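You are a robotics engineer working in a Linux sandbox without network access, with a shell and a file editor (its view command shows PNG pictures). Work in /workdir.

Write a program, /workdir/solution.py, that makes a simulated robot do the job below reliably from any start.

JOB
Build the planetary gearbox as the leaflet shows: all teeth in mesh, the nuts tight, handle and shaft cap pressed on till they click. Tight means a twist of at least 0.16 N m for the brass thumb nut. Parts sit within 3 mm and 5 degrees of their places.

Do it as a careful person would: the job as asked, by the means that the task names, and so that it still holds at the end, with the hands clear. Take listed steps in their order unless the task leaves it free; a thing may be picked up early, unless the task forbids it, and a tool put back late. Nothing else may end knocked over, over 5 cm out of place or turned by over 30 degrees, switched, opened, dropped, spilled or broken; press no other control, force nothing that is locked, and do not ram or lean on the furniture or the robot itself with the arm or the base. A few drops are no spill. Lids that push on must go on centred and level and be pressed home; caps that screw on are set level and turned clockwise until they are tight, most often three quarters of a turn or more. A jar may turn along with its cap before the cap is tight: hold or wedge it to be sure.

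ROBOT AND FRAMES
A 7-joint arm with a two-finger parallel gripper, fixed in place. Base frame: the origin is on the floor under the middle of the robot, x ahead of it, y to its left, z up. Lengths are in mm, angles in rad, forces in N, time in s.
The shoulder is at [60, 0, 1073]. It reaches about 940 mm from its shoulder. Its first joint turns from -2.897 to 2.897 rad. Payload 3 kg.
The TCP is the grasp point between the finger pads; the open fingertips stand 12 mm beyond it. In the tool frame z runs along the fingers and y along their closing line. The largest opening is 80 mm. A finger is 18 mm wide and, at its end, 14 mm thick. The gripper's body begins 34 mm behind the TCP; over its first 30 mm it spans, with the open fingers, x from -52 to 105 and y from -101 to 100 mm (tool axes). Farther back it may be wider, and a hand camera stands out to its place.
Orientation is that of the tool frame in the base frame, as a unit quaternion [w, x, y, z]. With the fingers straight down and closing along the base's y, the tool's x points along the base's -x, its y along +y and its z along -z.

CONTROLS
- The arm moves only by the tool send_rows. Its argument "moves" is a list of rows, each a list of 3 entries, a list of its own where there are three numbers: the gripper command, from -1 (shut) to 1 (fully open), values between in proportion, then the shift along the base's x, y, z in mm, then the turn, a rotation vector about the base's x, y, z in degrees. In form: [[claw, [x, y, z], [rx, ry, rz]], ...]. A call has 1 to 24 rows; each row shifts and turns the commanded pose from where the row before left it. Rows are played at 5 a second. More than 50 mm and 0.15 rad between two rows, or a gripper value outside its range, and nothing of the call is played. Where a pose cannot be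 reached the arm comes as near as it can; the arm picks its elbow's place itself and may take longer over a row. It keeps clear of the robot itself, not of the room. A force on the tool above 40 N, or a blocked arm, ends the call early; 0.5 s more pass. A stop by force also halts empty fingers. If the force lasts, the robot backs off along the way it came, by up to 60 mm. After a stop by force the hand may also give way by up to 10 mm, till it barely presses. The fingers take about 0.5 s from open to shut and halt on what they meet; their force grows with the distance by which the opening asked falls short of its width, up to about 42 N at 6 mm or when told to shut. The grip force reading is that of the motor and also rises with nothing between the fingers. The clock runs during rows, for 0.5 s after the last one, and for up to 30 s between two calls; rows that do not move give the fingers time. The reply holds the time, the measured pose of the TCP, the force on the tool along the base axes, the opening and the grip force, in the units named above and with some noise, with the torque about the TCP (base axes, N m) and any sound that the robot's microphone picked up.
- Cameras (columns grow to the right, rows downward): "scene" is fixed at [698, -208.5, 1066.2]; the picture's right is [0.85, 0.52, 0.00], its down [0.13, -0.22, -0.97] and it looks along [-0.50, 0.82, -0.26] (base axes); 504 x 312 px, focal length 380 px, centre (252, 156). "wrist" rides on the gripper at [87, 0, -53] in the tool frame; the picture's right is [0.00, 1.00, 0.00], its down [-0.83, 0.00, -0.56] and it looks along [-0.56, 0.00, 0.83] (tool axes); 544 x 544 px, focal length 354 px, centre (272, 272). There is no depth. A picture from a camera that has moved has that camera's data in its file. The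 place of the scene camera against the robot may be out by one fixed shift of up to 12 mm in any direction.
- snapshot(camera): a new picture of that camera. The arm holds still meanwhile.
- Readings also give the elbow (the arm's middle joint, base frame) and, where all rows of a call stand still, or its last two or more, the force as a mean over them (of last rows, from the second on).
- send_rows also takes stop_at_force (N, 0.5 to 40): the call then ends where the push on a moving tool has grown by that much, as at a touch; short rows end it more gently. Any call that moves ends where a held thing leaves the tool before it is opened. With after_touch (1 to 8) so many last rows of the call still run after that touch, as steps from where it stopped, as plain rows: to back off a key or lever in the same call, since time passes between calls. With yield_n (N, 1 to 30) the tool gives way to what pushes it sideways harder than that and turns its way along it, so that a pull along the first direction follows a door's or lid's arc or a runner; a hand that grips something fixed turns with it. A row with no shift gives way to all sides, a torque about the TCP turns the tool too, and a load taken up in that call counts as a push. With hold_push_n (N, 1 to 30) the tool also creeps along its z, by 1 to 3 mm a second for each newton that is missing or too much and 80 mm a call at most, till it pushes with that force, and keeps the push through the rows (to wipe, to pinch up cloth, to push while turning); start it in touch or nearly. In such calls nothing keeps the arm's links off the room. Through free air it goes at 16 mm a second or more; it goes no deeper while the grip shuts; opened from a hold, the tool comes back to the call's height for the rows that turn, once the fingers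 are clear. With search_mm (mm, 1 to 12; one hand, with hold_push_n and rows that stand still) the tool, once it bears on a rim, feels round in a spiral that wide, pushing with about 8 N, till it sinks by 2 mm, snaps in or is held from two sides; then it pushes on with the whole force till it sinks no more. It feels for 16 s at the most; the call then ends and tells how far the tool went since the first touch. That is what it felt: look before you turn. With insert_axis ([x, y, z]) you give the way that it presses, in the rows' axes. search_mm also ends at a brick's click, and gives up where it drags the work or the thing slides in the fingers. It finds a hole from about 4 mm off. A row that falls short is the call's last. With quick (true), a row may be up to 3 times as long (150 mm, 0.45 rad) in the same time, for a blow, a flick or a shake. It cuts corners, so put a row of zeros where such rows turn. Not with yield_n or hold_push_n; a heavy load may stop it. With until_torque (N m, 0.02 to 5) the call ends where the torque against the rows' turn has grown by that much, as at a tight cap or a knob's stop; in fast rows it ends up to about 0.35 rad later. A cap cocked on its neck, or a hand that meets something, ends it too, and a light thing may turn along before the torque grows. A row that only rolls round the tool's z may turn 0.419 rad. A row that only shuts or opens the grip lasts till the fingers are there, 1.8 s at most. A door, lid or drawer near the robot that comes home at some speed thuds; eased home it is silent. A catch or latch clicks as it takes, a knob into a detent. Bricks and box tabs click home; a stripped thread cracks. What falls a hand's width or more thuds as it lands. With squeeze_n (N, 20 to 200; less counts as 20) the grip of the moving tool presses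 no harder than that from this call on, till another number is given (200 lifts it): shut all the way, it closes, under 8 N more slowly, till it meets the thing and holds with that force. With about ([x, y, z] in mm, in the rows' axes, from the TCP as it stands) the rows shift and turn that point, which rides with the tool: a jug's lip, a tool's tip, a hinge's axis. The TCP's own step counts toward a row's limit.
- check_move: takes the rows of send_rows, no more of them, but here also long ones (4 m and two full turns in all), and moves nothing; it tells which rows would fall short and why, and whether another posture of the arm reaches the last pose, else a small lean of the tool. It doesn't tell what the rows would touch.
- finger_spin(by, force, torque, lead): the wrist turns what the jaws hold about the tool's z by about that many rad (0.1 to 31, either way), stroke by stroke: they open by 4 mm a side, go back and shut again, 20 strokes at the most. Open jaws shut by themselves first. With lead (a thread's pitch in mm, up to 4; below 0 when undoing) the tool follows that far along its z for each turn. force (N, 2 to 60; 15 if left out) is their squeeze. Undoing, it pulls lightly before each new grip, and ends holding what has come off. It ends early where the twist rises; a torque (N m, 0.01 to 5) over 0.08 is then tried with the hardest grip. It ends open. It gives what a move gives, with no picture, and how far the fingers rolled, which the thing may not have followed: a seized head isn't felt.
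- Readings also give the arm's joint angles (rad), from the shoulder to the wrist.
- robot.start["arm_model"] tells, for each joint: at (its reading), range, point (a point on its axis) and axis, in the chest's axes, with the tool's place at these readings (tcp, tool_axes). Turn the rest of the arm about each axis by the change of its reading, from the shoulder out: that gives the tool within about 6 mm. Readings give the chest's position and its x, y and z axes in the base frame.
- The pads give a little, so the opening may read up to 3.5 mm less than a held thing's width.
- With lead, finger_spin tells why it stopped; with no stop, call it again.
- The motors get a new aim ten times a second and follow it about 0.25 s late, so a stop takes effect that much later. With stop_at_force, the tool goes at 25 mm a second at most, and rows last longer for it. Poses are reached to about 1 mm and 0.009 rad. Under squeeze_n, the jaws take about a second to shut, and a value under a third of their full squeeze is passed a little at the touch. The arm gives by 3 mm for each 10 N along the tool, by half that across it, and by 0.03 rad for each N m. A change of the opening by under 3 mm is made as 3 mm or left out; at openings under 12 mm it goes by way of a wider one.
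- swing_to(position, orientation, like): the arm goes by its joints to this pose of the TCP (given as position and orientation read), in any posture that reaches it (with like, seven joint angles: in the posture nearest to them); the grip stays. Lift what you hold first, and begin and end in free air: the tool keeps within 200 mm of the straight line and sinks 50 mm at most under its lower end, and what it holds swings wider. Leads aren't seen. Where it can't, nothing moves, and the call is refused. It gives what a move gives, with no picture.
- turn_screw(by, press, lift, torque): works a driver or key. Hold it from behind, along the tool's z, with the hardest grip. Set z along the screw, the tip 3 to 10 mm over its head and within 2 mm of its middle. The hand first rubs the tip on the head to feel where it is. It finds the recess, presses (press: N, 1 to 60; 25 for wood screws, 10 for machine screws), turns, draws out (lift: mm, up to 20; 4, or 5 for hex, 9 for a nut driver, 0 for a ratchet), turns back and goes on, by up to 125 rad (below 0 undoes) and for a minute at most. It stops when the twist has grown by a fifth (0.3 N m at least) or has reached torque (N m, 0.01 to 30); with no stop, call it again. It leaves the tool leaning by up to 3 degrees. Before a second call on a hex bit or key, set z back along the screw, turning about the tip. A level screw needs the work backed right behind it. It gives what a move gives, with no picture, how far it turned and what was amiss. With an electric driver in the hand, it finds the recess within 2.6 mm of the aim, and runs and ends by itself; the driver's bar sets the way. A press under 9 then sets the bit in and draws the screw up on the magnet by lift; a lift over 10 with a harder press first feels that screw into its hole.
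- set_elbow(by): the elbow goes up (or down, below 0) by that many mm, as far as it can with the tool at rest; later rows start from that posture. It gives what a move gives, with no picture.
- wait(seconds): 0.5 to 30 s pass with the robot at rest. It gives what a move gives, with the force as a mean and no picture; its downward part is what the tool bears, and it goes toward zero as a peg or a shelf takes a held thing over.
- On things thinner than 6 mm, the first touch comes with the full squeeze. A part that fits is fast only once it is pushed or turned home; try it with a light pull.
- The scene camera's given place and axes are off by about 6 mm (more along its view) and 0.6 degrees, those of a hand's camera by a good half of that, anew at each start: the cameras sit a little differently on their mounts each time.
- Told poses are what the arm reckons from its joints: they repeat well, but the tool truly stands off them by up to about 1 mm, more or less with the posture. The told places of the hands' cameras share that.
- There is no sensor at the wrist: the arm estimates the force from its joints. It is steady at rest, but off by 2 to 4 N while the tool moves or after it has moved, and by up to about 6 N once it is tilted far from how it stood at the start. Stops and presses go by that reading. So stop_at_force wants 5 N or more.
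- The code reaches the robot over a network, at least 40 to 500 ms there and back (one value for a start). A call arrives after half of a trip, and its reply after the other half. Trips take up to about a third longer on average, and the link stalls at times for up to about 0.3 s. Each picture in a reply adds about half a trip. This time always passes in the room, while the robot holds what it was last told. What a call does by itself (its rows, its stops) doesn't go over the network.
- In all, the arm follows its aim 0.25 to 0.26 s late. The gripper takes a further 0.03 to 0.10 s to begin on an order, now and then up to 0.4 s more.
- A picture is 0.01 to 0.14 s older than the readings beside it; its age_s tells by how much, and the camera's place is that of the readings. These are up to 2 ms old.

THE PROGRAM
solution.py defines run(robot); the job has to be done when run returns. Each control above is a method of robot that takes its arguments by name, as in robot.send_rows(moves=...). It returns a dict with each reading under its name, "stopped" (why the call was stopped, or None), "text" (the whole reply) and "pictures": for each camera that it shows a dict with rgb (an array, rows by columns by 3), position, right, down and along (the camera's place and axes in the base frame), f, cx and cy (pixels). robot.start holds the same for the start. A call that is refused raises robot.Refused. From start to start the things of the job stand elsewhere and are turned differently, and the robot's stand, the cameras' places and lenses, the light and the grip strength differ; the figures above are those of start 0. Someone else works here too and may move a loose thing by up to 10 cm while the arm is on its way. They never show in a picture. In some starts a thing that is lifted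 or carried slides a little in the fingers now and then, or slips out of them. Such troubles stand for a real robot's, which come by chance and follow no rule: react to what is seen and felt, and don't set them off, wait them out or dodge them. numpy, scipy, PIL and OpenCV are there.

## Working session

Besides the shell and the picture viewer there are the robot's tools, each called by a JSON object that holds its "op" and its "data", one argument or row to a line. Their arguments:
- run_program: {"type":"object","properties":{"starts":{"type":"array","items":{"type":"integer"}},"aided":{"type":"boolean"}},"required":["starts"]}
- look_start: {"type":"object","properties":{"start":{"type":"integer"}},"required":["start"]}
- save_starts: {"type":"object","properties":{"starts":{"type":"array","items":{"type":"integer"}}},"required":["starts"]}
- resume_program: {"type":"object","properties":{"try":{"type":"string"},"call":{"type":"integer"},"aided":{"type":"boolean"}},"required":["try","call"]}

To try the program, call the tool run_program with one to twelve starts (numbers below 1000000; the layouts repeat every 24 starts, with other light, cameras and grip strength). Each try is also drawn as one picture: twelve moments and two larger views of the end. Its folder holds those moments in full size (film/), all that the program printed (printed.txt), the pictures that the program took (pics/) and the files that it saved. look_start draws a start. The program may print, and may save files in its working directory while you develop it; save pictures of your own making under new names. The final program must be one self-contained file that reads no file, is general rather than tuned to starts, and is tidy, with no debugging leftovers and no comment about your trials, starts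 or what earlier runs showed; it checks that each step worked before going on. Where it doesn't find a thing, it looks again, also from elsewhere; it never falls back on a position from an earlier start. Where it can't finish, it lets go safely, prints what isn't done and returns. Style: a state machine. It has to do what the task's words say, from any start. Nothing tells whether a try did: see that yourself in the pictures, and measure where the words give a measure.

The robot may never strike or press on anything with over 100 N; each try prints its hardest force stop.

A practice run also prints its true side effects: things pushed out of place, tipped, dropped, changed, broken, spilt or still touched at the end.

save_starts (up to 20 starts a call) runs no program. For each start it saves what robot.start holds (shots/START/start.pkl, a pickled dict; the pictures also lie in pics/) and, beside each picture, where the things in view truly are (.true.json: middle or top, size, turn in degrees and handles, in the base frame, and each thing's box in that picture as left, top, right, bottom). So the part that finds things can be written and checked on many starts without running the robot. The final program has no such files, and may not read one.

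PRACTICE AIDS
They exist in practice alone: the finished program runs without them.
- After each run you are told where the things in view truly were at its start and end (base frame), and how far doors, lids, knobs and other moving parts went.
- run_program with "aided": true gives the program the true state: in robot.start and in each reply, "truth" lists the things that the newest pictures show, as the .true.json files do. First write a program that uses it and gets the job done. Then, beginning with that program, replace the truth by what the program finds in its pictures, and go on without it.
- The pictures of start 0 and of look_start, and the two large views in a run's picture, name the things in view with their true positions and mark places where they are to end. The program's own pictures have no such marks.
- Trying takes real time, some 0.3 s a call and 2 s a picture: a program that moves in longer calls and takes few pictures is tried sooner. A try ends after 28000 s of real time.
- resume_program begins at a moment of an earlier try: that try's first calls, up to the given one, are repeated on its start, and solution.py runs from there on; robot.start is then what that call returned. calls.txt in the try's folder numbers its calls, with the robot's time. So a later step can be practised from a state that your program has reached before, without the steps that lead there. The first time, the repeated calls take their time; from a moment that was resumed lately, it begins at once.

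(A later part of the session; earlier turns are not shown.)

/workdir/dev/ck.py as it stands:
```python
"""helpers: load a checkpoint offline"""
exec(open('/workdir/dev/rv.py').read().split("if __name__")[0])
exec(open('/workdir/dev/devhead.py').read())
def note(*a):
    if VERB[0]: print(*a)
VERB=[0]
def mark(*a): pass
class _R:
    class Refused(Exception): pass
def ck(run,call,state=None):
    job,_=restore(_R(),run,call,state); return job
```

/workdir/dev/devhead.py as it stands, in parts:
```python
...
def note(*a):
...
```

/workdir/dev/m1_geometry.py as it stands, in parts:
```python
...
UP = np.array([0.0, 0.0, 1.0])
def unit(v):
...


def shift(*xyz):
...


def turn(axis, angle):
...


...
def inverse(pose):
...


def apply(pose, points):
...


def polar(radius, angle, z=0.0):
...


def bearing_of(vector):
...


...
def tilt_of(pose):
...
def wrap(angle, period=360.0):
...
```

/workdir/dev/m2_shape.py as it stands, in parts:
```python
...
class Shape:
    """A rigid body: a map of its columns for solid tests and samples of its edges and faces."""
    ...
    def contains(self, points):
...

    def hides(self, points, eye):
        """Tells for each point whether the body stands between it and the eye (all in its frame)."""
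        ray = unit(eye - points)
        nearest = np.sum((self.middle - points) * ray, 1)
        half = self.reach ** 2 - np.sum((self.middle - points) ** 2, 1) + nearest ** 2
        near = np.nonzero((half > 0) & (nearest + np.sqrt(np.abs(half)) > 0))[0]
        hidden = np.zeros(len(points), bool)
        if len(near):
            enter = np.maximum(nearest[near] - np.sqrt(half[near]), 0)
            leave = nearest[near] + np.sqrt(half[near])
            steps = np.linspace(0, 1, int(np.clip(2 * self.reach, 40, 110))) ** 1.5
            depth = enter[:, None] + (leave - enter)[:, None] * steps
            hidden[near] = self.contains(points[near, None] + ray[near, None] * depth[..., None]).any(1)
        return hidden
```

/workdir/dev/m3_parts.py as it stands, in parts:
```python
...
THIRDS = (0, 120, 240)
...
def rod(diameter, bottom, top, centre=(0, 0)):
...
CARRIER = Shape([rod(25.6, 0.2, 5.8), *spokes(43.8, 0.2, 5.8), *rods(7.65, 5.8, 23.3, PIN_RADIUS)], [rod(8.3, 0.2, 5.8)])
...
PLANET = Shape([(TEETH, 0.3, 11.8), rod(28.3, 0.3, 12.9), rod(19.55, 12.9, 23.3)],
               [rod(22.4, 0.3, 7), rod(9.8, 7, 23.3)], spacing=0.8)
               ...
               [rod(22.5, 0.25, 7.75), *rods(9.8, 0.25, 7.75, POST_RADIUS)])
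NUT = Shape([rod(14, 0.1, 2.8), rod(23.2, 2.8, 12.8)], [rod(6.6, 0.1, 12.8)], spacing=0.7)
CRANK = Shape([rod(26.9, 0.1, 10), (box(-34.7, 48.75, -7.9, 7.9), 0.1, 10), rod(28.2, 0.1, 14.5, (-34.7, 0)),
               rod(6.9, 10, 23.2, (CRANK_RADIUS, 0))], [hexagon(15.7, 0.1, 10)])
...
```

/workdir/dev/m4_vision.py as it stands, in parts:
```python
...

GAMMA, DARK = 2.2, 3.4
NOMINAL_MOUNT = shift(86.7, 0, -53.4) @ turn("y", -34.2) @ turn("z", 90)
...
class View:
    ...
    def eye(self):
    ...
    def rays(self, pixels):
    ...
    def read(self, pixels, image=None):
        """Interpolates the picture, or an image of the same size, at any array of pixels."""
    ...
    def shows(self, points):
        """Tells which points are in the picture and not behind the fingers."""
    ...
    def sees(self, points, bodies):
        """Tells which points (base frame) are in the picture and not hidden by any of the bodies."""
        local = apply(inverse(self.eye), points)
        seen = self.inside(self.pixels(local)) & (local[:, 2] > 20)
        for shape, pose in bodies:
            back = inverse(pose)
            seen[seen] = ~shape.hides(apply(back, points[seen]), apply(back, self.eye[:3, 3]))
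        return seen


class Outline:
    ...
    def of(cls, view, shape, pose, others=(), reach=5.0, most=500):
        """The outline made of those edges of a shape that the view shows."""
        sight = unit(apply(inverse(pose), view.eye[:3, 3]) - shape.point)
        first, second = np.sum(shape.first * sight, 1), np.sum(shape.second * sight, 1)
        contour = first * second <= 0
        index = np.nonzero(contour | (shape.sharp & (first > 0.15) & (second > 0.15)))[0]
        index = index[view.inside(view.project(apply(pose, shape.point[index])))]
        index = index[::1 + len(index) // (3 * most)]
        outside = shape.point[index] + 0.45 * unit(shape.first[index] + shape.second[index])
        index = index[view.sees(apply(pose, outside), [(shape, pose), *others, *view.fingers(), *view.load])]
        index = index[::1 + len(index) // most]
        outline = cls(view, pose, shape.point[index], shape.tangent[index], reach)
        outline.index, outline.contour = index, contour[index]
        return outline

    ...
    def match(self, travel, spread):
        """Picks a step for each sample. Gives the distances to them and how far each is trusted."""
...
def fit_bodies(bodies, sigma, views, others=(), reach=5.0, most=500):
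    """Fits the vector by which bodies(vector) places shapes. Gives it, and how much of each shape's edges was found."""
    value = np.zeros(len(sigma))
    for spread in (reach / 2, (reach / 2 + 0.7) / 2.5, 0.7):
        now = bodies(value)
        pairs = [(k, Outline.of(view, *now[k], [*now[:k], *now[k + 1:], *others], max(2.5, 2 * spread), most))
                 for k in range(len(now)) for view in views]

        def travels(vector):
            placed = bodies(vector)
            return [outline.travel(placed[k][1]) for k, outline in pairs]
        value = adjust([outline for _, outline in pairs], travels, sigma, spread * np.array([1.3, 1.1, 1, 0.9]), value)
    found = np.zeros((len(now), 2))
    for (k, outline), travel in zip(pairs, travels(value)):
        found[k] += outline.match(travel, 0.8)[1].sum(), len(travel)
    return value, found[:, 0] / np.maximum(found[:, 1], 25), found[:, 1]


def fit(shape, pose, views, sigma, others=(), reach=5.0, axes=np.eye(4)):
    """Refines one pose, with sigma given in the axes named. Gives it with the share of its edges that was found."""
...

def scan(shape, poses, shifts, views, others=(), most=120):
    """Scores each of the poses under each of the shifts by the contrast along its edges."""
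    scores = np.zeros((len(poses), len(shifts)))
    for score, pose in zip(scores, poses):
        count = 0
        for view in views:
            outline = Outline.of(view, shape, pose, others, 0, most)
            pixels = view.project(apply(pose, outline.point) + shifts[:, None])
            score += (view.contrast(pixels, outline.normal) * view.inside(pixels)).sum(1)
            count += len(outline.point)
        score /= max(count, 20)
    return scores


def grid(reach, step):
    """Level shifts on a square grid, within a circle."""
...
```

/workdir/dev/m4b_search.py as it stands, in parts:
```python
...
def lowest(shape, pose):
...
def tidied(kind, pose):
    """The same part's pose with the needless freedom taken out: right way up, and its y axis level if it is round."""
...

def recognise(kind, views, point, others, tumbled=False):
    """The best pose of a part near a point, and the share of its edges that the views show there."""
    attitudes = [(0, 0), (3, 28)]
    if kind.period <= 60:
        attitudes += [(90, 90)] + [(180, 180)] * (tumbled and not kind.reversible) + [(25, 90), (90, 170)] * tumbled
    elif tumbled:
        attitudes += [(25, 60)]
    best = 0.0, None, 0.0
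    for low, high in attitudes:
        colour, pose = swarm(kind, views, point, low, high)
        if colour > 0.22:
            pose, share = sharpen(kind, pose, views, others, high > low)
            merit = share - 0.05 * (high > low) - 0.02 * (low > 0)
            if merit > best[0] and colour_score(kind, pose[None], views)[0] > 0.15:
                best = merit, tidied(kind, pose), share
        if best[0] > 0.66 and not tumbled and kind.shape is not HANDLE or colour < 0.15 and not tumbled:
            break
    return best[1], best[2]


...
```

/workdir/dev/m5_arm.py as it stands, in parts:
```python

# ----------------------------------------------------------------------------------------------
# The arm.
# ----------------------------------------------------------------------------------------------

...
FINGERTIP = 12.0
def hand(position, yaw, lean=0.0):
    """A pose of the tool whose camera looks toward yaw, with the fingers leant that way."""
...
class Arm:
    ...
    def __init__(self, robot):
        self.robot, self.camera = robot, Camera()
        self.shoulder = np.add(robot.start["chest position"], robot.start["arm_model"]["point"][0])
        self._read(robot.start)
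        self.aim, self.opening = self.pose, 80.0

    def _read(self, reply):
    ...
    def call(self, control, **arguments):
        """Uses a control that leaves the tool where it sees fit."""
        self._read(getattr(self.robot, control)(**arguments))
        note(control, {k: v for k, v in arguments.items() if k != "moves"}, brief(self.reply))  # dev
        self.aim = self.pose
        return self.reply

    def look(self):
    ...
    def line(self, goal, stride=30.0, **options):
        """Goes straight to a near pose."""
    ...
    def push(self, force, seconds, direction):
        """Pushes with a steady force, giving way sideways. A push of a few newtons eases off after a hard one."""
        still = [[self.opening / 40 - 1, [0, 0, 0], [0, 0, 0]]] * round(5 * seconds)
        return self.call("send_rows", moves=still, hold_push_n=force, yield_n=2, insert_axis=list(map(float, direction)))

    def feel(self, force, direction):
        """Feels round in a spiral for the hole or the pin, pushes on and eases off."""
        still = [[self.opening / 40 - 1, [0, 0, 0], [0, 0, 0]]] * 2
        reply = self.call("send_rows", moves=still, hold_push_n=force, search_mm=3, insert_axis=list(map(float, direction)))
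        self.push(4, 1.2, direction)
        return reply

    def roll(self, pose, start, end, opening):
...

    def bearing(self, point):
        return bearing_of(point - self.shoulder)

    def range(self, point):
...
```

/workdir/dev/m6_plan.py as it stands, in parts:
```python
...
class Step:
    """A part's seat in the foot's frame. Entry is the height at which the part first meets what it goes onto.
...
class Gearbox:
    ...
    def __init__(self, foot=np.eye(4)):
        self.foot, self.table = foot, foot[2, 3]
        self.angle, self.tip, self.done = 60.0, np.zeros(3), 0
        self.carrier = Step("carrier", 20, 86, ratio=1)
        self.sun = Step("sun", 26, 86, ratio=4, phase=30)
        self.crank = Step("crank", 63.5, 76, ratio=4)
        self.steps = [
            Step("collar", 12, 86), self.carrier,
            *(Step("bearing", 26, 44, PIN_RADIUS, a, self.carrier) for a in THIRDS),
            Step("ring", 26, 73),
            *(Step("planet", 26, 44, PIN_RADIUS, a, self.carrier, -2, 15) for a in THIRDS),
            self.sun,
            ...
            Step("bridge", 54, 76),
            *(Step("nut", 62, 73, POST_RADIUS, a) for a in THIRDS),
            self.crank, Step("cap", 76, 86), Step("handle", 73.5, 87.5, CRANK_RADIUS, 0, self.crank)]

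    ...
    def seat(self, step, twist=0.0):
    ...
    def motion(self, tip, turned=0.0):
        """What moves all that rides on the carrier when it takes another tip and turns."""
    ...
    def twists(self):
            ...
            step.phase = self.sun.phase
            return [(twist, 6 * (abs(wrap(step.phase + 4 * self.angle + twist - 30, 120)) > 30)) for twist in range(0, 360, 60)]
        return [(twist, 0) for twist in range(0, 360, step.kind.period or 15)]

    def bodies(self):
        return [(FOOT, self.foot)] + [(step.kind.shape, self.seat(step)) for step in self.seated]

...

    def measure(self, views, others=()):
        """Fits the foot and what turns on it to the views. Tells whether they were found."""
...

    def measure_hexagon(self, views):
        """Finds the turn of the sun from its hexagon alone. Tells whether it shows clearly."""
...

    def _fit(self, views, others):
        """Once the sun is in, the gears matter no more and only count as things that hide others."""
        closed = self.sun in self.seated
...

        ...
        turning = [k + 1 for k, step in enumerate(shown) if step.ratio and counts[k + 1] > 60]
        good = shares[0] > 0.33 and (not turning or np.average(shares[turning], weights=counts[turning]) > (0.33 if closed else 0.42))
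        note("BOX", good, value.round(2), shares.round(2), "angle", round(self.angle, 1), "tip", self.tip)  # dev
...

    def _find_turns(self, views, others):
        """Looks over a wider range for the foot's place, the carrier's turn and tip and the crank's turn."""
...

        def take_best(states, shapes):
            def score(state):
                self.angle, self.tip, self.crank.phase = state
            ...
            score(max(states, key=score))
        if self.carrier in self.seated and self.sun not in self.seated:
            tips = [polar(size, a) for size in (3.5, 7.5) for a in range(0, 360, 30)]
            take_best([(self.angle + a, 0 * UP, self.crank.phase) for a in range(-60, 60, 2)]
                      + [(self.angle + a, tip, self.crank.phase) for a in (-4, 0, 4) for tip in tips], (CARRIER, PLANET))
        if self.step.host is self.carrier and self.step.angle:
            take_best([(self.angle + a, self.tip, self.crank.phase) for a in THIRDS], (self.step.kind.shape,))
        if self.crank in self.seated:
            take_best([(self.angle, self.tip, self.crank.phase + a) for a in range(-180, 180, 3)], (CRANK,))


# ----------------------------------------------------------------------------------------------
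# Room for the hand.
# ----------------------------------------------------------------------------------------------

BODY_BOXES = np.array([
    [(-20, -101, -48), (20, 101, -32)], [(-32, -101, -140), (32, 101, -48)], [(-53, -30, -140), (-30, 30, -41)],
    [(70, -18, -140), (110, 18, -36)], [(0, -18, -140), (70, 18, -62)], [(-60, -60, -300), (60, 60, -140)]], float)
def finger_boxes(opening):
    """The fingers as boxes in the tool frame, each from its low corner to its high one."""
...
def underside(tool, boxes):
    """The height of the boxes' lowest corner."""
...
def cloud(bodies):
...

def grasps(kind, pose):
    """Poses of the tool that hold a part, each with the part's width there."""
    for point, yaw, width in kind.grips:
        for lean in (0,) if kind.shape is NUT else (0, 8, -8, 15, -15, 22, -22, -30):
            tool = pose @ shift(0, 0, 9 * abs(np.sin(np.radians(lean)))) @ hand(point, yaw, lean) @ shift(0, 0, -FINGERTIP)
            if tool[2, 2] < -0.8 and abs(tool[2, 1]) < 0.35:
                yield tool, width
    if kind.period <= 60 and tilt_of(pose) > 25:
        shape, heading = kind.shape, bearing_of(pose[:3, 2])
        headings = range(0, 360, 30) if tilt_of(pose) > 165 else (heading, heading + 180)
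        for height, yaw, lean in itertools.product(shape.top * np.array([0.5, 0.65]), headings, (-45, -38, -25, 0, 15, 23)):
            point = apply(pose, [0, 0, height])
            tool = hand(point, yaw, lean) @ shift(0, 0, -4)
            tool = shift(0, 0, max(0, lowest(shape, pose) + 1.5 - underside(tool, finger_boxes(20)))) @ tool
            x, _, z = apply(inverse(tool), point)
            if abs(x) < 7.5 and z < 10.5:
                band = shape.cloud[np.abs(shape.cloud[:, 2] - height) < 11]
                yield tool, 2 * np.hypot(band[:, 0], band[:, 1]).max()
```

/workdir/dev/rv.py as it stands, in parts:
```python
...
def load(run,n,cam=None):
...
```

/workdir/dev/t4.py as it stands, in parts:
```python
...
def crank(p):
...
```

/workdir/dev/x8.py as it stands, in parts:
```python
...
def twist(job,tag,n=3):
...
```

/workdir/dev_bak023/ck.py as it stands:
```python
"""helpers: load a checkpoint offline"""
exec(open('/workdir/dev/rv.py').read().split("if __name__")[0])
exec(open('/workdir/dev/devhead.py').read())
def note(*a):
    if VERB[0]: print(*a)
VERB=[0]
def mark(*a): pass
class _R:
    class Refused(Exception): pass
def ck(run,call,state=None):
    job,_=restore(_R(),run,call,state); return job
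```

View /workdir/pics/a.png

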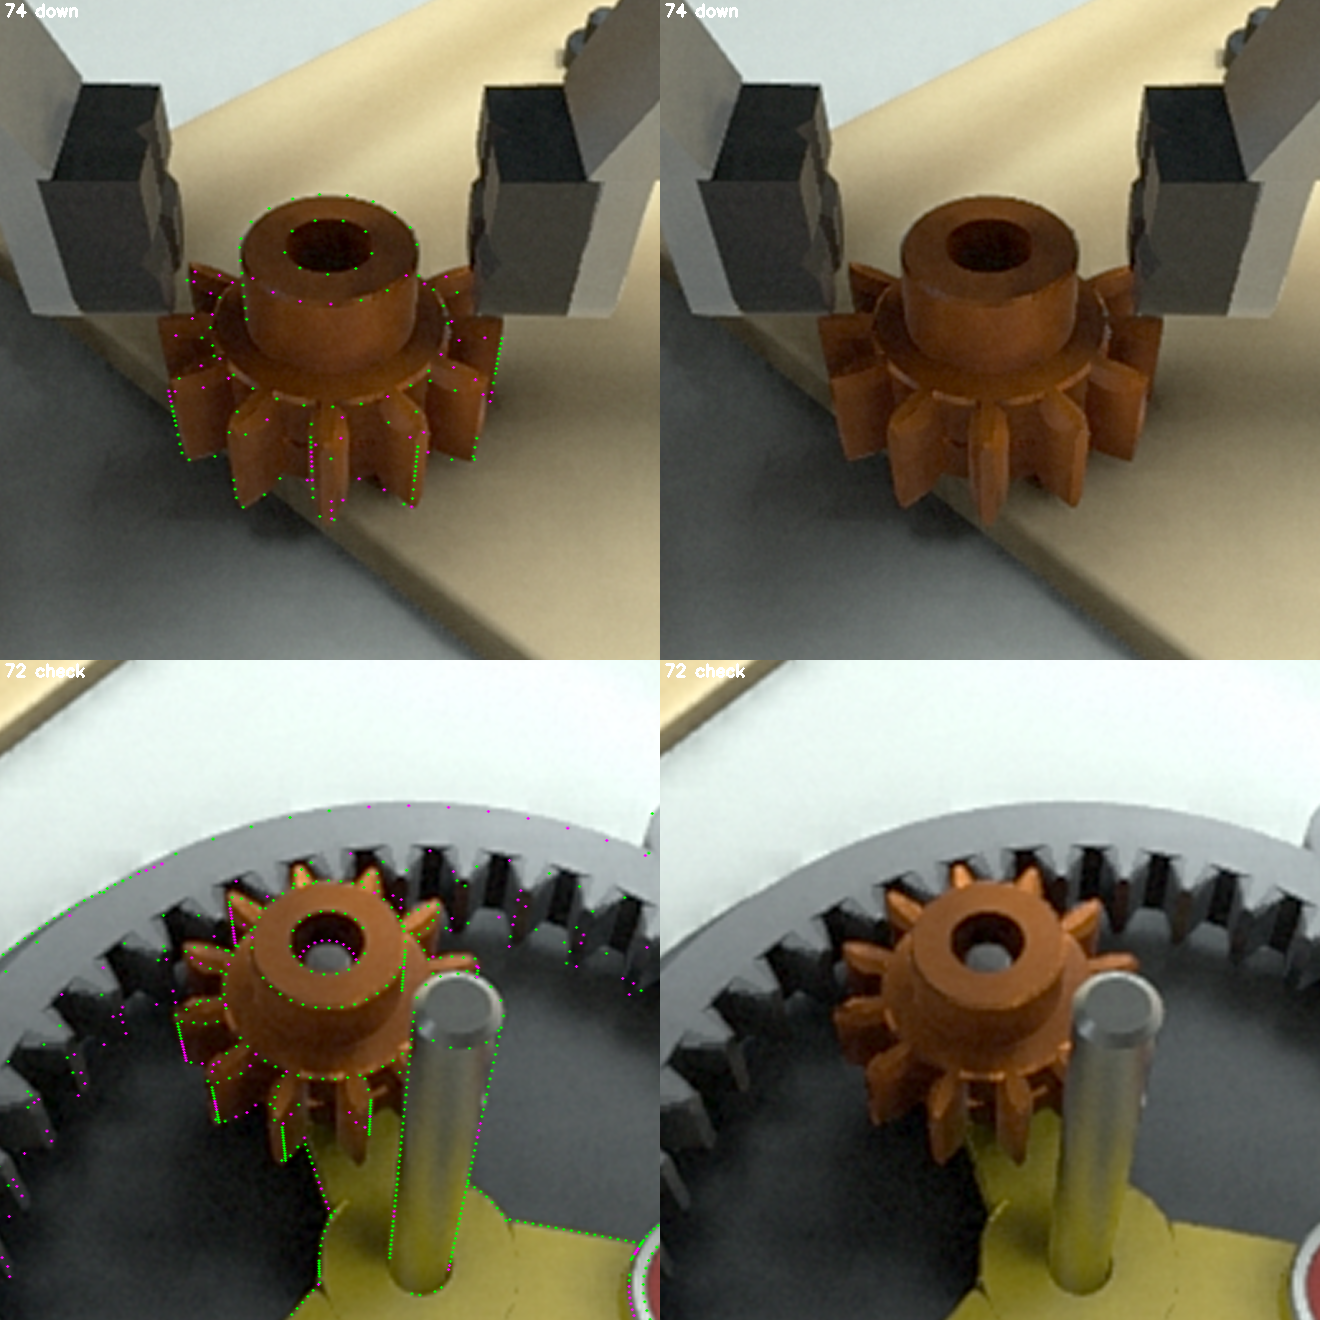

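```bash
cd /workdir; python - <<'E'
import re
p='dev/m2_shape.py'; s=open(p).read()
old=s[s.index('    def hides(self, points, eye):'):]
new='''    def meets(self, points, rays):
        """Tells for each point whether its ray meets the body (all in the body's frame)."""
        nearest = np.sum((self.middle - points) * rays, 1)
        half = self.reach ** 2 - np.sum((self.middle - points) ** 2, 1) + nearest ** 2
        near = np.nonzero((half > 0) & (nearest + np.sqrt(np.abs(half)) > 0))[0]
        met = np.zeros(len(points), bool)
        if len(near):
            enter = np.maximum(nearest[near] - np.sqrt(half[near]), 0)
            leave = nearest[near] + np.sqrt(half[near])
            steps = np.linspace(0, 1, int(np.clip(2 * self.reach, 40, 110))) ** 1.5
            depth = enter[:, None] + (leave - enter)[:, None] * steps
            met[near] = self.contains(points[near, None] + rays[near, None] * depth[..., None]).any(1)
        return met
'''
open(p,'w').write(s.replace(old,new))
p='dev/m4_vision.py'; s=open(p).read()
s=s.replace('''            back = inverse(pose)
            seen[seen] = ~shape.hides(apply(back, points[seen]), apply(back, self.eye[:3, 3]))
''','''            rays = unit(self.eye[:3, 3] - points[seen]) @ pose[:3, :3]
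            seen[seen] = ~shape.meets(apply(inverse(pose), points[seen]), rays)
''')
s=s.replace('''        outline.index, outline.contour = index, contour[index]
''','''        outside = shape.point[index] + 0.45 * unit(shape.first[index] + shape.second[index])
        outline.weight = np.where(shape.meets(outside, -sight[index]), INNER[0], 1.0)
''')
s=s.replace("GAMMA, DARK = 2.2, 3.4","INNER=[1.0]\nGAMMA, DARK = 2.2, 3.4")
s=s.replace("found[k] += outline.match(travel, 0.8)[1].sum(), len(travel)","found[k] += outline.match(travel, 0.8)[1] @ outline.weight, outline.weight.sum()")
open(p,'w').write(s)
E
grep -n "hides\|\.contour\|\.index" dev/m[0-9]*_*.py
cat > /tmp/a.py <<'E'
exec(open('/workdir/dev/ck.py').read())
import collections
R=collections.defaultdict(list)
for run in ('022_start7','022_start6','022_start2','021_start5'):
    for f in sorted(glob.glob(f'/workdir/runs/{run}/m*_*.pkl')):
        tag=f.split('_')[-1][:-4]
        if tag not in('hover','down','check','align'): continue
        n,mount,bodies=pickle.load(open(f,'rb')); name=bodies[-1][0]
        bodies=[(globals()[k],p) for k,p in bodies]; v=load(run,n); v.camera.mount=mount
        S,P=bodies[-1]; out=[]
        for w in (1,.3):
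            INNER[0]=w
            t=fit(S,P,[v],[1,1,1,.3,.3,1],bodies[:-1],3)[1]
            fs=[fit(S,shift(polar(7,a))@P@turn('z',15),[v],[1,1,1,.3,.3,1],bodies[:-1],3)[1] for a in (0,120,240)]
            out+=[t,max(fs)]
        R[name,tag].append(out)
for k,v in sorted(R.items()):
    v=np.array(v); print(k,len(v),'old true min/med %.2f %.2f false med/max %.2f %.2f | new %.2f %.2f false %.2f %.2f'%(v[:,0].min(),np.median(v[:,0]),np.median(v[:,1]),v[:,1].max(),v[:,2].min(),np.median(v[:,2]),np.median(v[:,3]),v[:,3].max()))
E
time python /tmp/a.py
```

```text
dev/m1_geometry.py:29:    axis = np.eye(3)["xyz".index(axis)] if isinstance(axis, str) else unit(axis)
('BEARING', 'align') 26 old true min/med 0.42 0.63 false med/max 0.25 0.39 | new 0.51 0.71 false 0.24 0.34
('BEARING', 'check') 29 old true min/med 0.21 0.66 false med/max 0.28 0.59 | new 0.21 0.63 false 0.26 0.59
('BEARING', 'down') 14 old true min/med 0.48 0.51 false med/max 0.21 0.22 | new 0.39 0.56 false 0.21 0.23
('BEARING', 'hover') 14 old true min/med 0.58 0.62 false med/max 0.28 0.38 | new 0.54 0.62 false 0.29 0.43
('BRIDGE', 'align') 4 old true min/med 0.57 0.61 false med/max 0.13 0.20 | new 0.60 0.65 false 0.13 0.22
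('BRIDGE', 'check') 3 old true min/med 0.69 0.69 false med/max 0.15 0.16 | new 0.72 0.72 false 0.15 0.15
('BRIDGE', 'down') 3 old true min/med 0.60 0.60 false med/max 0.09 0.12 | new 0.65 0.67 false 0.09 0.12
('BRIDGE', 'hover') 3 old true min/med 0.65 0.68 false med/max 0.13 0.13 | new 0.67 0.70 false 0.12 0.13
('CAP', 'align') 4 old true min/med 0.50 0.59 false med/max 0.17 0.19 | new 0.63 0.74 false 0.19 0.19
('CAP', 'check') 10 old true min/med 0.54 0.63 false med/max 0.22 0.28 | new 0.61 0.69 false 0.22 0.29
('CAP', 'down') 2 old true min/med 0.45 0.53 false med/max 0.10 0.11 | new 0.52 0.61 false 0.11 0.11
('CAP', 'hover') 4 old true min/med 0.61 0.65 false med/max 0.18 0.22 | new 0.61 0.71 false 0.17 0.19
('CARRIER', 'align') 4 old true min/med 0.63 0.68 false med/max 0.17 0.31 | new 0.67 0.71 false 0.20 0.29
('CARRIER', 'check') 4 old true min/med 0.81 0.83 false med/max 0.15 0.20 | new 0.81 0.83 false 0.15 0.20
('CARRIER', 'down') 4 old true min/med 0.60 0.62 false med/max 0.12 0.25 | new 0.59 0.63 false 0.12 0.26
('CARRIER', 'hover') 4 old true min/med 0.74 0.75 false med/max 0.13 0.20 | new 0.73 0.74 false 0.12 0.20
('COLLAR', 'align') 4 old true min/med 0.54 0.58 false med/max 0.23 0.27 | new 0.54 0.70 false 0.22 0.25
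('COLLAR', 'check') 4 old true min/med 0.62 0.69 false med/max 0.24 0.26 | new 0.57 0.65 false 0.23 0.26
('COLLAR', 'down') 4 old true min/med 0.44 0.53 false med/max 0.14 0.17 | new 0.49 0.57 false 0.13 0.16
('COLLAR', 'hover') 4 old true min/med 0.74 0.77 false med/max 0.20 0.22 | new 0.78 0.80 false 0.19 0.20
('CRANK', 'align') 9 old true min/med 0.66 0.67 false med/max 0.16 0.19 | new 0.72 0.76 false 0.17 0.19
('CRANK', 'check') 2 old true min/med 0.76 0.76 false med/max 0.16 0.16 | new 0.80 0.81 false 0.16 0.17
('CRANK', 'down') 5 old true min/med 0.66 0.66 false med/max 0.09 0.14 | new 0.68 0.70 false 0.09 0.13
('CRANK', 'hover') 5 old true min/med 0.74 0.78 false med/max 0.13 0.14 | new 0.76 0.80 false 0.13 0.13
('HANDLE', 'align') 4 old true min/med 0.48 0.51 false med/max 0.12 0.16 | new 0.66 0.68 false 0.14 0.18
('HANDLE', 'check') 7 old true min/med 0.40 0.57 false med/max 0.22 0.29 | new 0.48 0.69 false 0.26 0.34
('HANDLE', 'down') 3 old true min/med 0.49 0.53 false med/max 0.18 0.37 | new 0.62 0.65 false 0.21 0.48
('HANDLE', 'hover') 6 old true min/med 0.57 0.62 false med/max 0.24 0.30 | new 0.69 0.73 false 0.28 0.31
('NUT', 'align') 9 old true min/med 0.60 0.71 false med/max 0.14 0.20 | new 0.71 0.84 false 0.17 0.22
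('NUT', 'check') 5 old true min/med 0.73 0.75 false med/max 0.24 0.32 | new 0.73 0.76 false 0.26 0.32
('NUT', 'down') 5 old true min/med 0.64 0.67 false med/max 0.13 0.16 | new 0.60 0.63 false 0.14 0.16
('NUT', 'hover') 5 old true min/med 0.67 0.72 false med/max 0.18 0.22 | new 0.65 0.68 false 0.19 0.20
('PLANET', 'align') 37 old true min/med 0.34 0.49 false med/max 0.19 0.24 | new 0.37 0.61 false 0.19 0.26
('PLANET', 'check') 11 old true min/med 0.46 0.55 false med/max 0.25 0.31 | new 0.43 0.56 false 0.24 0.37
('PLANET', 'down') 14 old true min/med 0.38 0.45 false med/max 0.19 0.21 | new 0.42 0.50 false 0.19 0.21
('PLANET', 'hover') 15 old true min/med 0.27 0.57 false med/max 0.21 0.24 | new 0.27 0.60 false 0.21 0.25
('RING', 'align') 4 old true min/med 0.46 0.50 false med/max 0.20 0.24 | new 0.52 0.54 false 0.19 0.22
('RING', 'check') 4 old true min/med 0.60 0.61 false med/max 0.18 0.18 | new 0.61 0.62 false 0.16 0.17
('RING', 'down') 4 old true min/med 0.45 0.53 false med/max 0.16 0.18 | new 0.50 0.57 false 0.15 0.17
('RING', 'hover') 4 old true min/med 0.50 0.58 false med/max 0.17 0.18 | new 0.52 0.60 false 0.16 0.17
('SLEEVE', 'align') 11 old true min/med 0.58 0.67 false med/max 0.21 0.25 | new 0.54 0.73 false 0.23 0.26
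('SLEEVE', 'check') 9 old true min/med 0.60 0.65 false med/max 0.30 0.39 | new 0.64 0.68 false 0.29 0.40
('SLEEVE', 'down') 9 old true min/med 0.55 0.59 false med/max 0.16 0.21 | new 0.55 0.58 false 0.16 0.24
('SLEEVE', 'hover') 9 old true min/med 0.58 0.67 false med/max 0.17 0.20 | new 0.56 0.66 false 0.16 0.22
('SUN', 'align') 3 old true min/med 0.46 0.50 false med/max 0.19 0.21 | new 0.52 0.58 false 0.22 0.23
('SUN', 'check') 3 old true min/med 0.42 0.45 false med/max 0.27 0.30 | new 0.42 0.46 false 0.25 0.31
('SUN', 'down') 3 old true min/med 0.44 0.44 false med/max 0.15 0.17 | new 0.50 0.52 false 0.15 0.16
('SUN', 'hover') 3 old true min/med 0.53 0.56 false med/max 0.21 0.25 | new 0.61 0.62 false 0.25 0.26
real	1m35.015s
user	1m33.208s
sys	0m0.536s
```

```bash
cd /workdir; cat > /tmp/ed.py <<'E'
def edit(path,*pairs):
    path='/workdir/dev/'+path; s=open(path).read()
    for old,new in pairs:
        if isinstance(old,tuple):
            assert s.count(old[0])==1,(path,old[0],s.count(old[0]))
            a=s.index(old[0]); b=s.index(old[1],a+1) if old[1] else len(s); s=s[:a]+new+s[b:]
        else:
            assert s.count(old)==1,(path,old,s.count(old)); s=s.replace(old,new)
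    open(path,'w').write(s)
E
cp /tmp/ed.py dev/ed.py
cat > /tmp/e1.py <<'E'
exec(open('/workdir/dev/ed.py').read())
edit('m3_parts.py',('NUT = Shape([rod(14, 0.1, 2.8)','NUT = Shape([rod(15, 0.1, 2.8)'))
edit('m4_vision.py',("INNER=[1.0]\n",""),
 ("np.where(shape.meets(outside, -sight[index]), INNER[0], 1.0)","np.where(shape.meets(outside, -sight[index]), 0.4, 1.0)"),
 ('''"""The outline made of those edges of a shape that the view shows."""''','''"""The outline made of those edges of a shape that the view shows. Edges seen against the shape itself weigh less."""'''),
 ("        contour = first * second <= 0\n        index = np.nonzero(contour | (","        index = np.nonzero((first * second <= 0) | ("),
 ("def scan(shape, poses",'''def evidence(shape, pose, views, others=()):
    """How much the views speak for a shape at a pose, or against it. What they do not show counts for nothing."""
    _, shares, counts = fit_bodies(lambda vector: [(shape, shift(vector) @ pose)], [0.4] * 3, views, others, 3)
    return (shares[0] - 0.38) * counts[0]


def scan(shape, poses'''))
edit('m4b_search.py',
 ("def recognise(kind,",'''def oriented(kind, pose, views, others):
    """The pose, or for a nut the overturned one if the views show its boss at the other end."""
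    if kind.shape is NUT:
        ends = pose, tidied(kind, pose @ shift(0, 0, 15.6) @ turn("x", 180))
        return max(ends, key=lambda end: evidence(NUT, end, views, others))
    return pose


def recognise(kind,'''),
 ("best = merit, tidied(kind, pose), share","best = merit, oriented(kind, tidied(kind, pose), views, others), share"))
edit('m5_arm.py',
 ("        self.aim, self.opening = self.pose, 80.0\n","        self.aim, self.opening, self.sounds = self.pose, 80.0, \"\"\n"),
 ("        self.aim = self.pose\n        return self.reply\n",'''        self.sounds += " ".join(line for line in self.reply["text"].splitlines() if line.startswith("heard"))
        self.aim = self.pose
        return self.reply
'''),
 ("    def bearing(self, point):",'''    def twist(self):
        """The torque on the resting tool against a clockwise turn, in N m."""
        aim, first = self.aim, self.reply["ft_torque"][2]
        second, self.aim = self.call("wait", seconds=0.5)["ft_torque"][2], aim
        return (first + 2 * second) / 3

    def bearing(self, point):'''),
 ('''        reply = self.call("send_rows", moves=still, hold_push_n=force, search_mm=3, insert_axis=list(map(float, direction)))
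        self.push(4, 1.2, direction)
        return reply
''','''        self.call("send_rows", moves=still, hold_push_n=force, search_mm=3, insert_axis=list(map(float, direction)))
        self.push(4, 1.2, direction)
'''),
 ('''        return self.call("send_rows", moves=still, hold_push_n=force, yield_n=2''','''        self.call("send_rows", moves=still, hold_push_n=force, yield_n=2'''))
edit('m6_plan.py',
 ('''Step("crank", 63.5, 76, ratio=4)''','''Step("crank", 63.8, 76, ratio=4)'''),
 ('''self.crank, Step("cap", 76, 86), Step("handle", 73.5, 87.5''','''self.crank, Step("cap", 76.8, 86), Step("handle", 74, 87.5'''),
 ("return [(twist, 6 * (abs(wrap(step.phase + 4 * self.angle + twist - 30, 120)) > 30)) for twist in range(0, 360, 60)]",
  "return [(twist, 0.15 * abs(self.crank_offset(twist))) for twist in range(0, 360, 60)]"),
 ("    def bodies(self):",'''    def crank_offset(self, twist=0.0):
        """The angle from the nearest arm of the bridge to the crank's pin."""
        return wrap(self.crank.phase + self.crank.ratio * self.angle + twist, 120)

    def bodies(self):'''),
 (("    def measure(self, views, others=()):","    def measure_hexagon"),'''    def reopen(self, step):
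        """Makes a step that was taken for done the next one again."""
        self.steps.remove(step)
        self.done -= 1
        self.steps.insert(self.done, step)

    @property
    def state(self):
        return self.foot, self.angle, self.tip, [(step, step.phase) for step in self.steps]

    @state.setter
    def state(self, state):
        self.foot, self.angle, self.tip, phases = state
        for step, phase in phases:
            step.phase = phase

    def measure(self, views, others=()):
        """Fits the foot and what turns on it to the views, searching wider if need be. Tells whether they were found."""
        before = self.state
        if np.linalg.norm(self.tip) > 2:
            self._take_best([(self.angle + a, size * unit(self.tip), self.crank.phase) for a in (-3, 0, 3) for size in range(0, 15, 2)],
                            (CARRIER,), views, others)
        fits = [(self._fit(views, others), self.state)]
        if fits[0][0] < 0.44:
            self.state = before
            self._find_turns(views, others)
            fits.append((self._fit(views, others) - 0.02, self.state))
        share, state = max(fits, key=lambda item: item[0])
        self.state = state if share > 0.3 else before
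        return share > 0.3

    def recount(self, views, begun):
        """Makes sure which of the carrier's pins are the ones that bear their part already."""
        step, bodies = self.step, self.bodies()
        taken = [other.angle for other in self.steps[:self.done + begun] if other.kind is step.kind]
        if step.host is self.carrier and 0 < len(taken) < 3:
            others = [body for body in bodies if body[0] is not step.kind.shape]
            pins = {a: evidence(step.kind.shape, self.motion(self.tip, a - step.angle) @ self.seat(step), views, others) for a in THIRDS}
            note("PINS", taken, {a: round(v) for a, v in pins.items()})  # dev
            self.angle += wrap(max(THIRDS, key=lambda third: sum(pins[(a + third) % 360] for a in taken) - 25 * (third > 0)))

'''),
 ('''        """Once the sun is in, the gears matter no more and only count as things that hide others."""''',
  '''        """Gives the share of the turning parts' edges that was found. Once the sun is in, the gears only hide things."""'''),
 (("        good = shares[0] > 0.33","    def _find_turns"),'''        bodies(value)
        note("BOX", value.round(2), shares.round(2), "angle", round(self.angle, 1), "tip", self.tip)  # dev
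        return min(shares[0] + 0.03, np.average(shares[turning], weights=counts[turning]) if turning else 1)

'''),
 (("\n        def take_best(states, shapes):","\n\n# -------"),'''        if self.carrier in self.seated and self.sun not in self.seated:
            tips = [polar(size, a) for size in (3.5, 7.5) for a in range(0, 360, 30)]
            self._take_best([(self.angle + a, 0 * UP, self.crank.phase) for a in range(-60, 60, 2)]
                            + [(self.angle + a, tip, self.crank.phase) for a in (-4, 0, 4) for tip in tips], (CARRIER, PLANET), views, others)
        if self.crank in self.seated:
            self._take_best([(self.angle, self.tip, self.crank.phase + a) for a in range(-180, 180, 3)], (CRANK,), views, others)

    def _take_best(self, turns, shapes, views, others):
        """Takes that carrier's angle, tip and crank's phase of those offered at which the shapes show best."""
        def score(offer):
            self.angle, self.tip, self.crank.phase = offer
            bodies = self.bodies()
            return sum(scan(shape, [pose], grid(0.6, 0.6), views, [*bodies[:k], *bodies[k + 1:], *others])
                       for k, (shape, pose) in enumerate(bodies) if shape in shapes).max()
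        score(max(turns, key=score))
'''),
 (("def grasps(kind, pose):",None),'''def grasps(kind, pose):
    """Poses of the tool that hold a part, each with the part's width there."""
    for (point, yaw, width), lean in itertools.product(kind.grips, (0, 8, -8, 15, -15, 22, -22, -30)):
        tool = pose @ shift(0, 0, 9 * abs(np.sin(np.radians(lean)))) @ hand(point, yaw, lean) @ shift(0, 0, -FINGERTIP)
        if tool[2, 2] < -0.8 and abs(tool[2, 1]) < 0.35:
            yield tool, width
    if kind.period <= 60 and tilt_of(pose) > 25:
        yield from lying_grasps(kind.shape, pose)


def lying_grasps(shape, pose):
    """Grasps on a round part that lies on its side or its head: across its axis, or else by its two ends."""
    heading, ways = bearing_of(pose[:3, 2]), []
    for height in shape.top * np.array([0.5, 0.65]):
        band = shape.cloud[np.abs(shape.cloud[:, 2] - height) < 11]
        headings = range(0, 360, 20) if tilt_of(pose) > 165 else (heading, heading + 180)
        ways += [(height, yaw, 2 * np.hypot(band[:, 0], band[:, 1]).max()) for yaw in headings]
    if abs(tilt_of(pose) - 90) < 12:
        ways += [(shape.top / 2, heading + side, shape.top) for side in (90, -90)]
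    for (height, yaw, width), lean in itertools.product(ways, (-49, -44, -38, -25, -12, 0, 15, 23)):
        point = apply(pose, [0, 0, height])
        tool = hand(point, yaw, lean) @ shift(0, 0, -4)
        tool = shift(0, 0, max(0, lowest(shape, pose) + 1.5 - underside(tool, finger_boxes(20)))) @ tool
        x, _, z = apply(inverse(tool), point)
        if abs(x) < 7.5 and z < 10.5:
            yield tool, width


def edge_grasps(kind, pose):
    """The same grasps with the part near an edge of the pads, for where room is short."""
    for (tool, width), (across, back) in itertools.product(grasps(kind, pose), ((0, 0), (4.5, 0), (-4.5, 0), (0, -3))):
        tool = tool @ shift(across, 0, back)
        if underside(tool, finger_boxes(20)) > lowest(kind.shape, pose) - 0.5:
            yield tool, width
'''))
E
python /tmp/e1.py; sed -n 1,20p dev/core.py
```

```text
import glob,os
for _f in sorted(glob.glob('/workdir/dev/m[0-9]*_*.py')):
    exec(compile(open(_f).read(),_f,'exec'))
import pickle,sys
np.set_printoptions(precision=3,suppress=True,linewidth=170)
def mont(ims,n,name='/workdir/pics/a.png'):
    ims=list(ims)
    while len(ims)%n: ims.append(np.zeros_like(ims[0]))
    cv2.imwrite(name,np.vstack([np.hstack(ims[i:i+n]) for i in range(0,len(ims),n)])[:,:,::-1])
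def draw(view,pts,size=500,half=None,centre=None,gamma=0.7,cols=None,flip=True):
    pts=np.asarray(pts)
    if centre is None: centre=(pts.min(0)+pts.max(0))/2
    if half is None: half=(pts.max(0)-pts.min(0)).max()/2+10
    s=size/(2*half); M=np.array([[s,0,size/2-s*centre[0]],[0,s,size/2-s*centre[1]]])
    im=cv2.warpAffine((255*(view.rgb/255)**gamma).astype(np.uint8),M,(size,size),flags=cv2.INTER_CUBIC)
    for i,p in enumerate(pts):
        q=M@[p[0],p[1],1]; cv2.circle(im,(int(q[0]*16),int(q[1]*16)),14,(0,255,0) if cols is None else cols[i],-1,cv2.LINE_AA,4)
    return im[::-1,::-1].copy() if flip else im
```

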